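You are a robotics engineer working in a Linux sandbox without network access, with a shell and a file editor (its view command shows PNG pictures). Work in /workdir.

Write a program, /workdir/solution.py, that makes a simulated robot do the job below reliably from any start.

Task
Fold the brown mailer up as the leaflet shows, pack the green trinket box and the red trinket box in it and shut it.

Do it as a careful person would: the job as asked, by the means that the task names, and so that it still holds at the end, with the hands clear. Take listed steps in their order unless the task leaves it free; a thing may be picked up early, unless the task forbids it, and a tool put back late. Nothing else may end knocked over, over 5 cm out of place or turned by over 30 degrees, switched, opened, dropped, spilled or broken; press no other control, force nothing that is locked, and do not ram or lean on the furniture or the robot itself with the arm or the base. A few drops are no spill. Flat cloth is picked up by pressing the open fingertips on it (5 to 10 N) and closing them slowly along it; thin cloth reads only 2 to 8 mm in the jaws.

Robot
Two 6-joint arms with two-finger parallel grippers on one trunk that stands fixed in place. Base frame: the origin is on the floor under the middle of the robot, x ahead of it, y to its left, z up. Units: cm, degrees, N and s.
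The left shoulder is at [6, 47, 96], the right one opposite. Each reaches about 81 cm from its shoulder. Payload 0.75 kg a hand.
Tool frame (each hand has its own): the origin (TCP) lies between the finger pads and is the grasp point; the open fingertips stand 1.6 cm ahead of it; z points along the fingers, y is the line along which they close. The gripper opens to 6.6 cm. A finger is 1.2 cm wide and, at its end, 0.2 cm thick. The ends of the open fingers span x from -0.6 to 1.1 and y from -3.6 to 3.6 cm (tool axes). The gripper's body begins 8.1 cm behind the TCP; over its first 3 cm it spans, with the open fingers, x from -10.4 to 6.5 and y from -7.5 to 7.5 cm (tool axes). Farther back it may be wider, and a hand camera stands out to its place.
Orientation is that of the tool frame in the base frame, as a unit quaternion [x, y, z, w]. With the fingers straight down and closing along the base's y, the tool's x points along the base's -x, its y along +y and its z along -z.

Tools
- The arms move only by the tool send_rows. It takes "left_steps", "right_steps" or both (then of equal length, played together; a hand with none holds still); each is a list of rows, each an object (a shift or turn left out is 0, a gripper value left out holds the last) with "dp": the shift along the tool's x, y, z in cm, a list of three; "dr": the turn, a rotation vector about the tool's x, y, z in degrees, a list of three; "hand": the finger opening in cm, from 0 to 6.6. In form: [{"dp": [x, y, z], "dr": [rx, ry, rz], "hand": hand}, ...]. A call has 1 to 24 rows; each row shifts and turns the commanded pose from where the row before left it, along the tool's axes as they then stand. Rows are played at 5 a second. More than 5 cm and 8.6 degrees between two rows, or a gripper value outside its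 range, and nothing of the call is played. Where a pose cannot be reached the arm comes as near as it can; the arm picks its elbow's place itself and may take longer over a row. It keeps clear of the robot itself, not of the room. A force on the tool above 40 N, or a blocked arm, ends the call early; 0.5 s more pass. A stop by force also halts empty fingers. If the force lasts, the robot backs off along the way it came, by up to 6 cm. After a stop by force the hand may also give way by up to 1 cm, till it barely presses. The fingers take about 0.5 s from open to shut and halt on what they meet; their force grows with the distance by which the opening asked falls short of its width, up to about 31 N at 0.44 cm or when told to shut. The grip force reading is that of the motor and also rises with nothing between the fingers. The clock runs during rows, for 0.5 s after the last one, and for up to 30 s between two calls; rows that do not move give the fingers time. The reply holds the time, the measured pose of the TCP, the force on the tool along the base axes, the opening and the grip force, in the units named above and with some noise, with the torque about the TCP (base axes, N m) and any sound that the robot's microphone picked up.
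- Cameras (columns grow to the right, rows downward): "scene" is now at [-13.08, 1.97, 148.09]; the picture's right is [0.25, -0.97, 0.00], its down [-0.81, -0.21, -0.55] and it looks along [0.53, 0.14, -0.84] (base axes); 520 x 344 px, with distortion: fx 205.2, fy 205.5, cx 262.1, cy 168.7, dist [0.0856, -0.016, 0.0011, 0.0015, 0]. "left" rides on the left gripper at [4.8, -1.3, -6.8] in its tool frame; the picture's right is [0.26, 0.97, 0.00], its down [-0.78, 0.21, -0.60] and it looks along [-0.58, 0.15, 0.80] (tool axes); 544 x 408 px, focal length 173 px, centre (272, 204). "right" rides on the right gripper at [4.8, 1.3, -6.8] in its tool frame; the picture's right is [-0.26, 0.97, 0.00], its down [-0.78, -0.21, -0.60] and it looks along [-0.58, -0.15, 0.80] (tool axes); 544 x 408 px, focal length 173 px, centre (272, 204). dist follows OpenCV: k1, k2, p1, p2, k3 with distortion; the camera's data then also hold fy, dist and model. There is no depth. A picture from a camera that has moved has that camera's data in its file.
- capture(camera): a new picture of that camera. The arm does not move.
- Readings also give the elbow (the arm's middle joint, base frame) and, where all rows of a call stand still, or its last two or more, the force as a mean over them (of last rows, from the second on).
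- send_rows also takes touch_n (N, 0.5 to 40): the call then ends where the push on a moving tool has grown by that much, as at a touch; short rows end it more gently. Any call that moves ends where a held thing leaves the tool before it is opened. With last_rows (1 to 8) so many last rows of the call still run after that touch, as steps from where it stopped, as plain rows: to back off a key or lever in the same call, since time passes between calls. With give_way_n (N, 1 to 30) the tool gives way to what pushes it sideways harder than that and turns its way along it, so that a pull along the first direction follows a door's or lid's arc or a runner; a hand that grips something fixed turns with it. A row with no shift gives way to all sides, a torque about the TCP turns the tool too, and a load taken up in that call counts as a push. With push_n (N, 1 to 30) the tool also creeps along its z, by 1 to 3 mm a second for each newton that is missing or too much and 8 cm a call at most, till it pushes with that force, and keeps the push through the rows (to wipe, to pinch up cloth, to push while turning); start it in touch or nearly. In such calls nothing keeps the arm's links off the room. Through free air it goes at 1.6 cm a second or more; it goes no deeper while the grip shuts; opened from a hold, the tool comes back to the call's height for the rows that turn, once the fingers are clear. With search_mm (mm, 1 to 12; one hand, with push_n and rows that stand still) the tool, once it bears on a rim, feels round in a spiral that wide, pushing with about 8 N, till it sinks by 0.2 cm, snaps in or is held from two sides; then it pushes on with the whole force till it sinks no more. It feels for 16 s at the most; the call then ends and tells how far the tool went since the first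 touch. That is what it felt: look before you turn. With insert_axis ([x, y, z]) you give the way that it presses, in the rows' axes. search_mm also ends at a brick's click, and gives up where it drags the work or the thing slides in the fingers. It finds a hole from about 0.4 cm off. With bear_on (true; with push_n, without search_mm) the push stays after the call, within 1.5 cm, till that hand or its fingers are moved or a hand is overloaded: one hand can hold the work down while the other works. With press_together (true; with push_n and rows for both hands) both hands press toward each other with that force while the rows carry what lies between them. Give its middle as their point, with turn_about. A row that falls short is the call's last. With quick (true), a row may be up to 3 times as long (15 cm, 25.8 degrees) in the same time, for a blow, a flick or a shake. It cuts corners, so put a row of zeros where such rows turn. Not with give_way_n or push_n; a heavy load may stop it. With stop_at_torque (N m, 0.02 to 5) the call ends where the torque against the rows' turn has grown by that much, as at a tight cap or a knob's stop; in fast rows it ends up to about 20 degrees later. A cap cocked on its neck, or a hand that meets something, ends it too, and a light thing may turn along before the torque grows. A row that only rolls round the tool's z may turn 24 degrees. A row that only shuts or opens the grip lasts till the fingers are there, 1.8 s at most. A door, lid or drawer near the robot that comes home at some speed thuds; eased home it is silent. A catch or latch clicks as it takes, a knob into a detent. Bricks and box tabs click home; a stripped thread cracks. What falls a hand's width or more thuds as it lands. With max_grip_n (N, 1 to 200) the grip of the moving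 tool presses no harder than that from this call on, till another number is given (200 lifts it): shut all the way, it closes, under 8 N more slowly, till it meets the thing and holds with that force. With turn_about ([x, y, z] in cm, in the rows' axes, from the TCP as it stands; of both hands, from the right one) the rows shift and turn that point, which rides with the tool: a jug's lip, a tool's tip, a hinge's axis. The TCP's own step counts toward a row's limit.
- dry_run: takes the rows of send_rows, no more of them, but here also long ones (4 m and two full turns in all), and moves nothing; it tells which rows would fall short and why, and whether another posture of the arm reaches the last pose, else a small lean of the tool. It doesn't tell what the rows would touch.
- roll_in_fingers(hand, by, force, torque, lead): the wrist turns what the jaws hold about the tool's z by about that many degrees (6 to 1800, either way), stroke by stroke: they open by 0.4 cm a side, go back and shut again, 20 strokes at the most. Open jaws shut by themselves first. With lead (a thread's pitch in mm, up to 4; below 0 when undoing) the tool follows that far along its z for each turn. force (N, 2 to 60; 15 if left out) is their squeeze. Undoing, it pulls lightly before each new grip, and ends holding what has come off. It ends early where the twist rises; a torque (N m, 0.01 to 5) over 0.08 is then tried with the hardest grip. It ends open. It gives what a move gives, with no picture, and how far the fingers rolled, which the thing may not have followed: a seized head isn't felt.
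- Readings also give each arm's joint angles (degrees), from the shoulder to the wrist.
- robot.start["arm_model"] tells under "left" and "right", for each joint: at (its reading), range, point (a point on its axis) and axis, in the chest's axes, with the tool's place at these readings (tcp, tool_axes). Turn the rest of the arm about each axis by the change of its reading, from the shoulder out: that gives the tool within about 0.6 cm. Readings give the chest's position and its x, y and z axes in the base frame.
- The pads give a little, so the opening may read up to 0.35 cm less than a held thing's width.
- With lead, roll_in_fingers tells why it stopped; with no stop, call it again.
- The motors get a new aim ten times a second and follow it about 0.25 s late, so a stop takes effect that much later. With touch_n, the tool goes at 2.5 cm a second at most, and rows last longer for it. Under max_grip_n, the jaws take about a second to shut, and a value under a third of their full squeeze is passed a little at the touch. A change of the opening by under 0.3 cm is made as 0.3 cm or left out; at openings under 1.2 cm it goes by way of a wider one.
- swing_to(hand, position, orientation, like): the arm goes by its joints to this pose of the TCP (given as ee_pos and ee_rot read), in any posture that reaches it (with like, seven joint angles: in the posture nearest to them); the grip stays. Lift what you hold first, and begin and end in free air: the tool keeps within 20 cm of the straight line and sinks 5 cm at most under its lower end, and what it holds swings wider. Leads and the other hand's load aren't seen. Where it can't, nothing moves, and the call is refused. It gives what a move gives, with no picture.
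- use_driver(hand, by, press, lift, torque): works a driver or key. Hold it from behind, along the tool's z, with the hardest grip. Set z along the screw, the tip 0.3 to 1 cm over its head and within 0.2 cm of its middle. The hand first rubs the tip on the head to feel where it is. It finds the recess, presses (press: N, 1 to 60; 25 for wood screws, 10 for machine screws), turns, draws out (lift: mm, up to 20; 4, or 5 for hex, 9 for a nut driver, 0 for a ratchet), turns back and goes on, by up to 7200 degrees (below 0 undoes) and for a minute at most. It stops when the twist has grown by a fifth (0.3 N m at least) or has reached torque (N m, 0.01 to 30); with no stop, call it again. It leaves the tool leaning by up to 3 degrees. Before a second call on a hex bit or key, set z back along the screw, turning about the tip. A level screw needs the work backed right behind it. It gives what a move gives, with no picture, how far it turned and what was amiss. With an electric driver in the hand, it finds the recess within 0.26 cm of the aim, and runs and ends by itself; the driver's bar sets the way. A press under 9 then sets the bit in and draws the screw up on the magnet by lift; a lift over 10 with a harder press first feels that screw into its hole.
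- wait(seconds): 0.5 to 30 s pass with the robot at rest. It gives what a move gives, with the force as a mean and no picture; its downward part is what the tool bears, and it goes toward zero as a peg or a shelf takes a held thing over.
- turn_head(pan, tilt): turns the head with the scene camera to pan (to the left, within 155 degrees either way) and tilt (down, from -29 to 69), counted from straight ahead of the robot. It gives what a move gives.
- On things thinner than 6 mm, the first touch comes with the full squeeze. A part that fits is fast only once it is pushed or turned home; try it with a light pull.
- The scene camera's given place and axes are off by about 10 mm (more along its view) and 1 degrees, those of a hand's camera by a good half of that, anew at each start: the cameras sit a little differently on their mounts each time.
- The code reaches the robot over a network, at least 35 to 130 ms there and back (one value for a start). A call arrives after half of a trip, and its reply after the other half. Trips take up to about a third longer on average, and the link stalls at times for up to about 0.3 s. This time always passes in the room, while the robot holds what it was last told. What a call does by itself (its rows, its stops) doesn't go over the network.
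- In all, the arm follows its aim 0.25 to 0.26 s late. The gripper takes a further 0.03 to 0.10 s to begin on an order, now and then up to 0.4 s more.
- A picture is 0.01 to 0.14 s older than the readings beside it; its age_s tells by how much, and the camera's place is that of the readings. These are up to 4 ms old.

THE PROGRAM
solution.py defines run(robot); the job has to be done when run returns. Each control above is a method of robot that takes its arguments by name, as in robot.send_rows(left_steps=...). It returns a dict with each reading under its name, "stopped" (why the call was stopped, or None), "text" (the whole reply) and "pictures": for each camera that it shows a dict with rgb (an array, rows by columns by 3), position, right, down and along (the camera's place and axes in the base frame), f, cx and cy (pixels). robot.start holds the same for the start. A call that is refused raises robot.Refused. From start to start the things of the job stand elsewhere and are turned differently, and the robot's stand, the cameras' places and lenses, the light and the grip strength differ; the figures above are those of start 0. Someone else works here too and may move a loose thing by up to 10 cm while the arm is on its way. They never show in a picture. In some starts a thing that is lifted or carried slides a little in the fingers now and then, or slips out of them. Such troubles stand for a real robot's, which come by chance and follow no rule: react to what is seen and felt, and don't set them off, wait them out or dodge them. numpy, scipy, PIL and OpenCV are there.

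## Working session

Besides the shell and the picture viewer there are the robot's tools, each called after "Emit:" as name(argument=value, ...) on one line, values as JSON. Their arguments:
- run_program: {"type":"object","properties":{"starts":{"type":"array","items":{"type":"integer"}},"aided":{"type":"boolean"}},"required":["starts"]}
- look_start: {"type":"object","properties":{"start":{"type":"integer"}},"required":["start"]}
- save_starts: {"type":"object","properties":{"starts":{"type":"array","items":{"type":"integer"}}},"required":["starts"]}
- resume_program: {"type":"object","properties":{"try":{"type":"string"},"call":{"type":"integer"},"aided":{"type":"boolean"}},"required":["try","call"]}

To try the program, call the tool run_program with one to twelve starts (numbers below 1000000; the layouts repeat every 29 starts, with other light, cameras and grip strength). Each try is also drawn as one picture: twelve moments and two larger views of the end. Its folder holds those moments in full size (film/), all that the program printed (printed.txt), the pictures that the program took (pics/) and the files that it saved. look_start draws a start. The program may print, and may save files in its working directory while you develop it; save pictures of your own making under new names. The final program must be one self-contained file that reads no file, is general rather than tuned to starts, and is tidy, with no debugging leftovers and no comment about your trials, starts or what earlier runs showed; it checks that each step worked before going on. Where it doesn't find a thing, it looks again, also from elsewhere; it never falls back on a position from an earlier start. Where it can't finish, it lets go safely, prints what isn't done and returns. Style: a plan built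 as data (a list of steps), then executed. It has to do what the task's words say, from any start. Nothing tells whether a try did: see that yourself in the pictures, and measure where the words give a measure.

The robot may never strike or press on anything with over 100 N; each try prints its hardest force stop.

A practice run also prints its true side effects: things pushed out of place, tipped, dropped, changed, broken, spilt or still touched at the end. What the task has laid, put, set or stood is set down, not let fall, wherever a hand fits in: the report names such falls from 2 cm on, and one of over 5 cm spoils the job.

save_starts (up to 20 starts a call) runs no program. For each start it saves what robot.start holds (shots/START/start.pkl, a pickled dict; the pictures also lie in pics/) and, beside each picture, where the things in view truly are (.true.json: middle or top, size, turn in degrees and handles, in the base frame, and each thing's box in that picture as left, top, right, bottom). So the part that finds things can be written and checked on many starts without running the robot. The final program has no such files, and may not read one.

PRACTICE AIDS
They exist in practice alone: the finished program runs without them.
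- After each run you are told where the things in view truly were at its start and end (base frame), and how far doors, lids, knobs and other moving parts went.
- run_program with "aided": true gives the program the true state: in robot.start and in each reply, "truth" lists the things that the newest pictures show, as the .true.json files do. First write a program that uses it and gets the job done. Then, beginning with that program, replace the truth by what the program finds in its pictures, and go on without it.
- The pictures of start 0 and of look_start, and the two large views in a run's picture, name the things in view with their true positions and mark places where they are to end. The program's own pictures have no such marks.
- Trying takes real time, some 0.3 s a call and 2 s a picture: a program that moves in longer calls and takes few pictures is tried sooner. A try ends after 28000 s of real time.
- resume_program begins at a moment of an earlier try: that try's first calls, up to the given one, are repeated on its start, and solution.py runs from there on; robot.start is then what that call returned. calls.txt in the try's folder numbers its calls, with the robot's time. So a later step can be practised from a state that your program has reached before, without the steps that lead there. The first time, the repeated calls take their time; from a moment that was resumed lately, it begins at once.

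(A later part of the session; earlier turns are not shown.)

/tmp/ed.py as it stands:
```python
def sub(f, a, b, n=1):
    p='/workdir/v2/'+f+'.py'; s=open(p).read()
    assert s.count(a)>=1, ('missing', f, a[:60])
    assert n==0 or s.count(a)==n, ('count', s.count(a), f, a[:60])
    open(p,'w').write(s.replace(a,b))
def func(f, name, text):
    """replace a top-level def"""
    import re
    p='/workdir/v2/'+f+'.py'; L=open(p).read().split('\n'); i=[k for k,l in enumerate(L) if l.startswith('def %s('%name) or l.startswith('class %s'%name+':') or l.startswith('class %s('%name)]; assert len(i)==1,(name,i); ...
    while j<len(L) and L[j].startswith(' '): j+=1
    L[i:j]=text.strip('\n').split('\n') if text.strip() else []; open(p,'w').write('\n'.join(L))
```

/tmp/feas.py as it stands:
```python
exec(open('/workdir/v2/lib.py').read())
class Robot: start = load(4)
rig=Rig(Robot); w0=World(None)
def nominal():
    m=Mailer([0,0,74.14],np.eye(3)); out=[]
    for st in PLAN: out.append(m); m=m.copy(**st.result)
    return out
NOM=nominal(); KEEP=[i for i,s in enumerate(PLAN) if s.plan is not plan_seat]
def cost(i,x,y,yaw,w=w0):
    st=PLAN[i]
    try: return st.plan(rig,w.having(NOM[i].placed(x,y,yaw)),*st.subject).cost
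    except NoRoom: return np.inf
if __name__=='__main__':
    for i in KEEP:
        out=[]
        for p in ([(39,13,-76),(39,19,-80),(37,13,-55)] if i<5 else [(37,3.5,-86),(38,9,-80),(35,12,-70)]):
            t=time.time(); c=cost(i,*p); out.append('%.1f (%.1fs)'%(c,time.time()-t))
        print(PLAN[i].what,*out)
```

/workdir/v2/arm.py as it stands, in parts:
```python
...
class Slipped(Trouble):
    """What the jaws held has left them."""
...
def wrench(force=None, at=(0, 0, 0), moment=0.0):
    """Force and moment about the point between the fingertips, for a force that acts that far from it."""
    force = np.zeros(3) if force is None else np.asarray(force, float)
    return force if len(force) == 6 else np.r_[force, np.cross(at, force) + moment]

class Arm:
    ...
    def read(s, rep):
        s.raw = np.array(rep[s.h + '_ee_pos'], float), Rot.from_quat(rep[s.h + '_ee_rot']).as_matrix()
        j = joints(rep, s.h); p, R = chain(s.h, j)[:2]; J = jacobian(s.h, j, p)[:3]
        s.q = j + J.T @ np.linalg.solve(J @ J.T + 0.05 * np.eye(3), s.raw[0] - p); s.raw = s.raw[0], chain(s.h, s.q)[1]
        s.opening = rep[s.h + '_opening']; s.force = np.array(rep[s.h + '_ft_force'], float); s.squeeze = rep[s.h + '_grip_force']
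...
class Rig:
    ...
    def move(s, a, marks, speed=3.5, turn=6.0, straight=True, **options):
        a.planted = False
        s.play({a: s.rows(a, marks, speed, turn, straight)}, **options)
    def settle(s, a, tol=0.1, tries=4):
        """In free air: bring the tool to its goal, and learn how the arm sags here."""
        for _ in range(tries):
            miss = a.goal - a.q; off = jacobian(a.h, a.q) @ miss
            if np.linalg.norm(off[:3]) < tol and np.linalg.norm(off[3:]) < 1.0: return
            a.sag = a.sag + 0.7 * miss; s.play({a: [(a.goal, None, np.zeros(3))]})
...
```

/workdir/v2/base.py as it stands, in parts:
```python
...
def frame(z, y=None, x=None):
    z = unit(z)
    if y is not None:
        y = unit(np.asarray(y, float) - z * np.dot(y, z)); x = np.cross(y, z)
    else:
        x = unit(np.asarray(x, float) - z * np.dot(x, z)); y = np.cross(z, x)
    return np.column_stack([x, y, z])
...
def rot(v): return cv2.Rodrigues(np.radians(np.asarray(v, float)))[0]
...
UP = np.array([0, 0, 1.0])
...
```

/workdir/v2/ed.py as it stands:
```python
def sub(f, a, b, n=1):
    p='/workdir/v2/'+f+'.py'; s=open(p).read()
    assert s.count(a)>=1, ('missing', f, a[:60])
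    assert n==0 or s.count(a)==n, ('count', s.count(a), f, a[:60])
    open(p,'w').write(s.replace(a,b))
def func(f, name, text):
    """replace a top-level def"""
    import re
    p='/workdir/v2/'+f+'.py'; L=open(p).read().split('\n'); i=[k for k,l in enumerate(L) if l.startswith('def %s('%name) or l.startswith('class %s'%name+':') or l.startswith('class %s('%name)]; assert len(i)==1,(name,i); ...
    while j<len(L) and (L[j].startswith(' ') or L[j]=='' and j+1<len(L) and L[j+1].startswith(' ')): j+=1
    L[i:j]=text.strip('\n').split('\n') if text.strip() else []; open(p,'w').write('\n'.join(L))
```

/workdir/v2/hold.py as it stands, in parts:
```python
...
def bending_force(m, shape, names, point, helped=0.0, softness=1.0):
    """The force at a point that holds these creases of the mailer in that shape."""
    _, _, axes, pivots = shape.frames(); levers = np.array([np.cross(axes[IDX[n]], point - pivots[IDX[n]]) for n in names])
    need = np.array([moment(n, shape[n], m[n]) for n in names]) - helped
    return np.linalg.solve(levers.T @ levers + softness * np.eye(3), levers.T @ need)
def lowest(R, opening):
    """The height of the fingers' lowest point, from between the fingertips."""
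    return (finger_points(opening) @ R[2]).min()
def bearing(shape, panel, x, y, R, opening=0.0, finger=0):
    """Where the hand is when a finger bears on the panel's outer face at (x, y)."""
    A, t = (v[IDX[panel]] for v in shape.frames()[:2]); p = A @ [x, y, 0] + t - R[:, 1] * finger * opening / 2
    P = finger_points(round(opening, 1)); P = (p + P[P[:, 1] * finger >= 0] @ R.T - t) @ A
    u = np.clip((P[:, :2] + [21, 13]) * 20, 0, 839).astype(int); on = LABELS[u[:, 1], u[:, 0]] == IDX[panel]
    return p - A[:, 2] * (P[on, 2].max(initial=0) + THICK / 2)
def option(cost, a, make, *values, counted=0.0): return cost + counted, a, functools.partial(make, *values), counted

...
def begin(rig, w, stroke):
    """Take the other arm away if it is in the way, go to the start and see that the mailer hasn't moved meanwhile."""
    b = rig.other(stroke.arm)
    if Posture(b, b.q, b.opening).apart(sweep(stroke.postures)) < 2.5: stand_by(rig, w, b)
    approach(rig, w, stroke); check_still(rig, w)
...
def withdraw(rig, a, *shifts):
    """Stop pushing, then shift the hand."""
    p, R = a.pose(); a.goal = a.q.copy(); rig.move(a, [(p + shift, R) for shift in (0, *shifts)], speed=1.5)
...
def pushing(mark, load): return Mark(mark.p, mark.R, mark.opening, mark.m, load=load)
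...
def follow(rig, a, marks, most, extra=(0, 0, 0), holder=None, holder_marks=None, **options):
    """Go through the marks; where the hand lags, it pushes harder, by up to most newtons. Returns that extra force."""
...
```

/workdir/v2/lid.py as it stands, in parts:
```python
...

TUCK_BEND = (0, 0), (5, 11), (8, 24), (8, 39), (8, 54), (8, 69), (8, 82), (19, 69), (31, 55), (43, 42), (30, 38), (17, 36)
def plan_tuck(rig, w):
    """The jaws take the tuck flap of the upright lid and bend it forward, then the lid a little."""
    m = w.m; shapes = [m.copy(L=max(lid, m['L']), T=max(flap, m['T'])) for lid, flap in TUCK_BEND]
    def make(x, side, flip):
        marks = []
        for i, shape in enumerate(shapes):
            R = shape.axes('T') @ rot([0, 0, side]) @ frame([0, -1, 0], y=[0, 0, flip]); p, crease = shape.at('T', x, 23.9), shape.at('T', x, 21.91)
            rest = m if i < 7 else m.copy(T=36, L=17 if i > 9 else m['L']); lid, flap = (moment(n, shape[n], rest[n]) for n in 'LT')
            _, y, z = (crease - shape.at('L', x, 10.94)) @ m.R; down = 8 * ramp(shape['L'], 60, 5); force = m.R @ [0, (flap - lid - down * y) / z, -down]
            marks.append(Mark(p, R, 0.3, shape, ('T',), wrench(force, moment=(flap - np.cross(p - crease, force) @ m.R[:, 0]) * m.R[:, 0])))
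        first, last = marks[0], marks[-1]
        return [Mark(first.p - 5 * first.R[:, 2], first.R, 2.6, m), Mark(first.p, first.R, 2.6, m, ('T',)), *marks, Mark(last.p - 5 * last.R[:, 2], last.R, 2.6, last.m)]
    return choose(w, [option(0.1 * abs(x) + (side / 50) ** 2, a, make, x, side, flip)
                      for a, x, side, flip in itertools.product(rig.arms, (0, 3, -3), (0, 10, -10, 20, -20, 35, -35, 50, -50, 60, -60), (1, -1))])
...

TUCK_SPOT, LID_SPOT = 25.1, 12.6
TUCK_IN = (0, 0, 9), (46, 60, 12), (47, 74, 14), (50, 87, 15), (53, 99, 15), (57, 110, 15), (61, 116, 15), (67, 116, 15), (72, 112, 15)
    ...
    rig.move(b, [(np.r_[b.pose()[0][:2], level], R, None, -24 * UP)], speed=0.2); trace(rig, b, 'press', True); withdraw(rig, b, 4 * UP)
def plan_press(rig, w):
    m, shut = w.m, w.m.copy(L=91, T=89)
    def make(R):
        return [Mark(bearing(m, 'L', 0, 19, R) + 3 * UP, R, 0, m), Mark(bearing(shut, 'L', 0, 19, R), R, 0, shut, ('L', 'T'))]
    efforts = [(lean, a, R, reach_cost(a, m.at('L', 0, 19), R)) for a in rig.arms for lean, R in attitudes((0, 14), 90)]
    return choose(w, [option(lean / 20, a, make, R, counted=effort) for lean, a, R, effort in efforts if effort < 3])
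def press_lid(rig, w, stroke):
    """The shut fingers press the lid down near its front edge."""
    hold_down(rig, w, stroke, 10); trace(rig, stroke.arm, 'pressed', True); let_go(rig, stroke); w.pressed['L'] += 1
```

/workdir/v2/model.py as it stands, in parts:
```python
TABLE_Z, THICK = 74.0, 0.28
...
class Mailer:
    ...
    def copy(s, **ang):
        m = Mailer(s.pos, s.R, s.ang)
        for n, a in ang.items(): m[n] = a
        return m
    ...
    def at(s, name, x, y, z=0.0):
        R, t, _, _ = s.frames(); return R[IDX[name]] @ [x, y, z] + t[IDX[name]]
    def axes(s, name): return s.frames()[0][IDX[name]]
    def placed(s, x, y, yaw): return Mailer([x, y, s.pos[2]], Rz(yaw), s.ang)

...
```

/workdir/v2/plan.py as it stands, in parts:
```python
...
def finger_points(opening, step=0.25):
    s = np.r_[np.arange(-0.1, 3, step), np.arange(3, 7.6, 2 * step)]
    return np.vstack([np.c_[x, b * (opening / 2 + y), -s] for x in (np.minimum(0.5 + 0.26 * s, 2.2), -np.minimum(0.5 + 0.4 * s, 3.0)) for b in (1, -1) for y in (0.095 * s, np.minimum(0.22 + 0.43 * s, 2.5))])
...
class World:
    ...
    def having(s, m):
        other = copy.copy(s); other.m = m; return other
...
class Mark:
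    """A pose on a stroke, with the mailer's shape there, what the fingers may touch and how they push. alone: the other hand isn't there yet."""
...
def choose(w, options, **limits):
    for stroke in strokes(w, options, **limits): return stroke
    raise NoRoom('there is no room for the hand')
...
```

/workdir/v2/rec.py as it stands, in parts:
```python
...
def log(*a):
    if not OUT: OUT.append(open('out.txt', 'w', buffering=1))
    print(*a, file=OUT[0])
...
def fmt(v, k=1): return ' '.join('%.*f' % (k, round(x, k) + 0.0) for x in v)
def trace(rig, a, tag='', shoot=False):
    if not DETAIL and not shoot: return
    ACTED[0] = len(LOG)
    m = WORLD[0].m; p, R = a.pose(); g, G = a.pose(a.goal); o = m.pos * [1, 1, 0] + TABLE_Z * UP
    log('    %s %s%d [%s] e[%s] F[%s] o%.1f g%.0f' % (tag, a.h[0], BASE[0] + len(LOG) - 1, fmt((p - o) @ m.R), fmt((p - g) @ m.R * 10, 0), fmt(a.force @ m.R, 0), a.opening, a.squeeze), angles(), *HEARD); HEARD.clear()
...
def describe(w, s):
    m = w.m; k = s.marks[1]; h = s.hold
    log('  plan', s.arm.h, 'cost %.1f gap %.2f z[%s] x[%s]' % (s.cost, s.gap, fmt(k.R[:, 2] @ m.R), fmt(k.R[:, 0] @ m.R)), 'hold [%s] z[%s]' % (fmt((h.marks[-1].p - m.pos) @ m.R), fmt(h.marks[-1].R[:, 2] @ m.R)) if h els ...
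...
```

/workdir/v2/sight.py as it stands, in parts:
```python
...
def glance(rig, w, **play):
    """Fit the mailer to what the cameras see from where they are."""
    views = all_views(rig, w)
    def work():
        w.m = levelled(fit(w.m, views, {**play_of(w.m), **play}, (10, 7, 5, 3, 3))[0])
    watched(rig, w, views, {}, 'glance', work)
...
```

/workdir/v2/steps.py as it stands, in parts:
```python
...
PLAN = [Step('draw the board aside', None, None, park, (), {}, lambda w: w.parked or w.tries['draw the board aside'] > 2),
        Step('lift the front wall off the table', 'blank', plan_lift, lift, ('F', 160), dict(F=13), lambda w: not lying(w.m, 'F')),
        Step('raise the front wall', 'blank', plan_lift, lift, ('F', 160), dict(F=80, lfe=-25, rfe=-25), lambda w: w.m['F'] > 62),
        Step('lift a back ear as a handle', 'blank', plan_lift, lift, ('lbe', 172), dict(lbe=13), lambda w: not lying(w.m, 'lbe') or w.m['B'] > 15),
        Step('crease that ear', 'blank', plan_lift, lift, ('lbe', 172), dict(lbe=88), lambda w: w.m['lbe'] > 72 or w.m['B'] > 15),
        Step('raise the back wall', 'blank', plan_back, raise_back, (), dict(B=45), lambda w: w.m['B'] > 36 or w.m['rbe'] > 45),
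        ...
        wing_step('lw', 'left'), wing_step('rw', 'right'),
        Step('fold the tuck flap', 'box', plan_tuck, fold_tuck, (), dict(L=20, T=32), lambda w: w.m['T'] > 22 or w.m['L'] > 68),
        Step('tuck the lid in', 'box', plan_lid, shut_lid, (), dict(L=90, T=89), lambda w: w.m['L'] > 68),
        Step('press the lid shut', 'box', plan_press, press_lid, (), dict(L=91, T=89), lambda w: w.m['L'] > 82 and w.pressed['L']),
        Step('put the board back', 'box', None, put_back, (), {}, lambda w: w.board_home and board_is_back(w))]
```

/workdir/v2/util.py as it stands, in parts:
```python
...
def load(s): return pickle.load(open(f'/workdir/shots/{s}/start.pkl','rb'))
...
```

```bash
cd /workdir
python3 - <<'EOF'
exec(open('/workdir/v2/ed.py').read())
s=open('/workdir/v2/lid.py').read()
i=s.index('TUCK_SPOT, LID_SPOT'); j=s.index('def plan_press')
s=s[:i]+'''SPAN = 3.2
BENDING = (8, 46), (12, 56), (14, 68), (15, 80), (15, 92), (15, 103)
LOWERING = (17, 114), (27, 114), (37, 114), (46, 114), (54, 114), (61, 114), (67, 114), (72, 113)
PRESSING = (72, 102, 26, 4.6), (73, 100, 12, 5.6), (75, 98, 0, 6.2), (83, 94, 0, 6.2), (91, 89, 0, 6.2)
def fingertip_mark(shape, panel, y, R, opening, finger, force):
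    return Mark(bearing(shape, panel, 0, y, R, opening, finger), R, opening, shape, ('L', 'T', 'F'), wrench(force, R[:, 1] * finger * opening / 2))
def squeezing_mark(shape, attitude, tighter=0.0):
    """The jaws hold the corner between the lid and its tuck flap, and bear straight down on it."""
    flap, lid = shape.at('T', 0, 21.91 + SPAN, -THICK / 2), shape.at('L', 0, 21.91 - SPAN, -THICK / 2); middle = (flap + lid) / 2
    tilt = shape.R @ rot([shape['L'] + shape['T'] / 2 - 90, 0, 0]); down = min(6.0, 23 / ((shape.at('L', 0, 10.94) - middle) @ shape.R[:, 1]))
    return Mark(middle - lowest(attitude, 0) * tilt[:, 2], tilt @ attitude, np.linalg.norm(flap - lid) - 0.15 - tighter, shape, ('L', 'T', 'F'), -down * UP)
def plan_lid(rig, w):
    """The open jaws straddle the tuck flap's crease. The front finger bends the flap under, and the jaws carry it down inside the front wall.
    Then the rear finger presses the lid home."""
    m = w.m; bending = [m] + [m.copy(L=max(lid, m['L'] + lid / 4), T=flap) for lid, flap in BENDING if flap > m['T'] + 4]; lowest_lid = bending[-1]['L'] + 2
    lowering = [m.copy(L=max(lid, lowest_lid), T=flap) for lid, flap in LOWERING]
    def make(side, flip, first):
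        attitude = rot([0, side, 0]) @ frame(-UP, y=[0, flip, 0]); tilted = lambda tilt: m.R @ rot([tilt, 0, 0]) @ attitude
        marks = [fingertip_mark(shape, 'T', 21.91 + SPAN, tilted(max(first, shape['L'] - 30)), 4.6, -flip, bending_force(m, shape, 'LT', shape.at('T', 0, 21.91 + SPAN), softness=0.05)) for shape in bending]
        marks += [squeezing_mark(shape, attitude) for shape in lowering]
        marks += [fingertip_mark(m.copy(L=lid, T=flap), 'L', 21.91 - SPAN, tilted(tilt), opening, flip, -4 * UP) for lid, flap, tilt, opening in PRESSING]
        start, R = marks[0].p + m.axes('T') @ [0, 0, -0.8], marks[0].R
        return [Mark(start - 3 * R[:, 2], R, 4.6, m), Mark(start, R, 4.6, m, ('T',)), *marks]
    return choose(w, [option((side / 40) ** 2 + (first + 15) / 20, a, make, side, flip, first)
                      for a, side, flip, first in itertools.product(rig.arms, (0, 10, -10, 20, -20, 30, -30, 40, -40), (1, -1), (-15, -8))])
def shut_lid(rig, w, stroke):
    a, marks = stroke.arm, stroke.marks; gripped, last = len(marks) - len(LOWERING) - len(PRESSING), marks[-1]; halfway = gripped + 4
    begin(rig, w, stroke); rig.move(a, [marks[1]], speed=1.5); rig.settle(a); follow(rig, a, marks[2:gripped], 1.5, max_grip_n=200); follow(rig, a, marks[gripped:halfway], 1.0)
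    w.m = marks[halfway - 1].m; glance(rig, w, L=6, T=12); log('    seen L %.0f T %.0f' % (w.m['L'], w.m['T']))
    if a.squeeze < 2.5: raise Slipped('the tuck flap has left the jaws')
    follow(rig, a, marks[halfway:], 2.0); rig.move(a, [pushing(last, 3 * last.load)], speed=0.4); trace(rig, a, 'press', True); withdraw(rig, a, 4 * UP)
'''+s[j:]
s=s.replace("(8, 82), (19, 69), (31, 55), (43, 42), (30, 38), (17, 36)","(8, 82), (6, 62), (3, 42)").replace("then the lid a little.","").replace("bend it forward, ","bend it forward.").replace("rest = m if i < 7 else m.copy(T=36, L=17 if i > 9 else m['L'])","rest = m if i < 7 else m.copy(T=38)")
s=s.replace("; w.pressed['L'] += 1","")
open('/workdir/v2/lid.py','w').write(s)
sub('steps',"dict(L=20, T=32)","dict(T=36)"); sub('steps',"lambda w: w.m['L'] > 82 and w.pressed['L']","lambda w: w.m['L'] > 82")
EOF
cat > /tmp/l1.py <<'EOF'
exec(open('/tmp/feas.py').read().split("if __name__")[0])
i=[k for k,s in enumerate(PLAN) if s.plan is plan_lid][0]
for p in [(37,3.5,-86),(38.8,1.4,-74),(35,7,-91),(34,2,-76),(40,8,-95),(33,0,-70),(40,-2,-80)]:
    w=w0.having(NOM[i].placed(*p)); WORLD[:]=[w]
    try: st=plan_lid(rig,w); print(p,end=' '); describe(w,st)
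    except NoRoom: print(p,'none')
w=w0.having(NOM[i].placed(37,3.5,-86)); st=plan_lid(rig,w); m=w.m
for k in st.marks: 
    P=(k.p+finger_points(round(k.opening,1))@k.R.T); tips=[(k.p+s*k.R[:,1]*k.opening/2-m.pos)@m.R for s in (1,-1)]; tips.sort(key=lambda t:t[1])
    print('L%.0f T%.0f o%.2f'%(k.m['L'],k.m['T'],k.opening),fmt(tips[0][1:]),'|',fmt(tips[1][1:]),'F',fmt(k.load[:3]@m.R),'gapL %.2f'%(-(tips[1]@m.R.T+m.pos-k.m.at('L',0,15))@k.m.axes('L')[:,2]-0.14))
EOF
python3 /tmp/l1.py
```

```text
(37, 3.5, -86)   plan left cost 0.5 gap 1.00 z[0.3 -0.2 -0.9] x[-0.9 -0.1 -0.3] 
(38.8, 1.4, -74)   plan left cost 0.3 gap 1.00 z[0.3 -0.2 -0.9] x[-0.9 -0.1 -0.3] 
(35, 7, -91)   plan left cost 1.5 gap 0.36 z[0.2 -0.1 -1.0] x[-1.0 0.0 -0.2] 
(34, 2, -76)   plan right cost 2.3 gap 1.00 z[-0.6 -0.2 -0.7] x[-0.8 0.2 0.6] 
(40, 8, -95)   plan left cost 1.7 gap 1.00 z[0.6 -0.2 -0.7] x[0.8 0.2 0.6] 
(33, 0, -70)   plan right cost 1.5 gap 1.00 z[-0.6 -0.2 -0.7] x[-0.8 0.2 0.6] 
(40, -2, -80)   plan left cost 1.2 gap 1.00 z[0.5 -0.2 -0.8] x[-0.9 -0.1 -0.5] 
L0 T36 o4.60 6.2 22.3 | 10.6 21.1 F 0.0 0.0 0.0 gapL 4.11
L0 T36 o4.60 5.5 19.6 | 9.9 18.4 F 0.0 0.0 0.0 gapL 3.47
L0 T36 o4.60 4.8 19.2 | 9.2 18.0 F 0.0 0.0 0.0 gapL 2.82
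L8 T46 o4.60 2.4 18.5 | 6.9 17.3 F 0.0 -0.4 -1.6 gapL 2.16
L12 T56 o4.60 1.2 17.8 | 5.6 16.6 F 0.0 0.0 -3.3 gapL 1.61
L14 T68 o4.60 0.5 17.0 | 4.9 15.8 F 0.0 0.8 -5.2 gapL 1.14
L15 T80 o4.60 0.2 16.2 | 4.6 15.0 F 0.0 1.5 -6.4 gapL 0.84
L15 T92 o4.60 0.2 15.5 | 4.6 14.3 F 0.0 1.5 -6.4 gapL 0.71
L15 T103 o4.60 0.3 14.9 | 4.8 13.7 F 0.0 1.6 -6.7 gapL 0.73
L17 T114 o3.57 0.5 14.1 | 4.0 13.2 F 0.0 0.0 -6.0 gapL 0.10
L27 T114 o3.57 -0.9 13.1 | 2.6 12.7 F 0.0 0.0 -4.6 gapL 0.10
L37 T114 o3.57 -2.2 11.8 | 1.4 12.0 F 0.0 0.0 -3.7 gapL 0.10
L46 T114 o3.57 -3.1 10.5 | 0.4 11.3 F 0.0 0.0 -3.2 gapL 0.10
L54 T114 o3.57 -3.7 9.2 | -0.4 10.5 F 0.0 0.0 -3.0 gapL 0.10
L61 T114 o3.57 -4.1 8.0 | -1.0 9.7 F 0.0 0.0 -2.8 gapL 0.10
L67 T114 o3.57 -4.3 6.9 | -1.4 8.9 F 0.0 0.0 -2.7 gapL 0.10
L72 T113 o3.62 -4.5 6.0 | -1.7 8.3 F 0.0 0.0 -2.6 gapL 0.11
L72 T102 o4.60 -5.5 6.2 | -1.4 8.2 F 0.0 0.0 -4.0 gapL 0.18
L73 T100 o5.60 -6.9 7.0 | -1.4 8.2 F 0.0 0.0 -4.0 gapL 0.22
L75 T98 o6.20 -7.7 7.9 | -1.5 7.9 F 0.0 0.0 -4.0 gapL 0.25
L83 T94 o6.20 -8.0 6.9 | -1.8 6.9 F 0.0 0.0 -4.0 gapL 0.25
L91 T89 o6.20 -8.1 5.8 | -1.9 5.8 F 0.0 0.0 -4.0 gapL 0.26
```

```bash
cd /workdir; ls v2; wc -c v2/*.py
```

```text
PARTS
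arm.py
base.py
board.py
calib.py
ed.py
fold.py
hold.py
kin.py
lib.py
lid.py
main.py
model.py
pack.py
plan.py
rec.py
scene.py
shift.py
sight.py
steps.py
t_chain.py
t_track.py
track.py
util.py
vision.py
  8702 v2/arm.py
  1375 v2/base.py
  5203 v2/board.py
  5375 v2/calib.py
   735 v2/ed.py
 17806 v2/fold.py
  8363 v2/hold.py
  1627 v2/kin.py
   282 v2/lib.py
  6685 v2/lid.py
  2418 v2/main.py
  5198 v2/model.py
  7295 v2/pack.py
 12431 v2/plan.py
 10016 v2/rec.py
  6400 v2/scene.py
  6307 v2/shift.py
  8690 v2/sight.py
  2891 v2/steps.py
   549 v2/t_chain.py
   909 v2/t_track.py
  6209 v2/track.py
  2215 v2/util.py
  8059 v2/vision.py
135740 total
```

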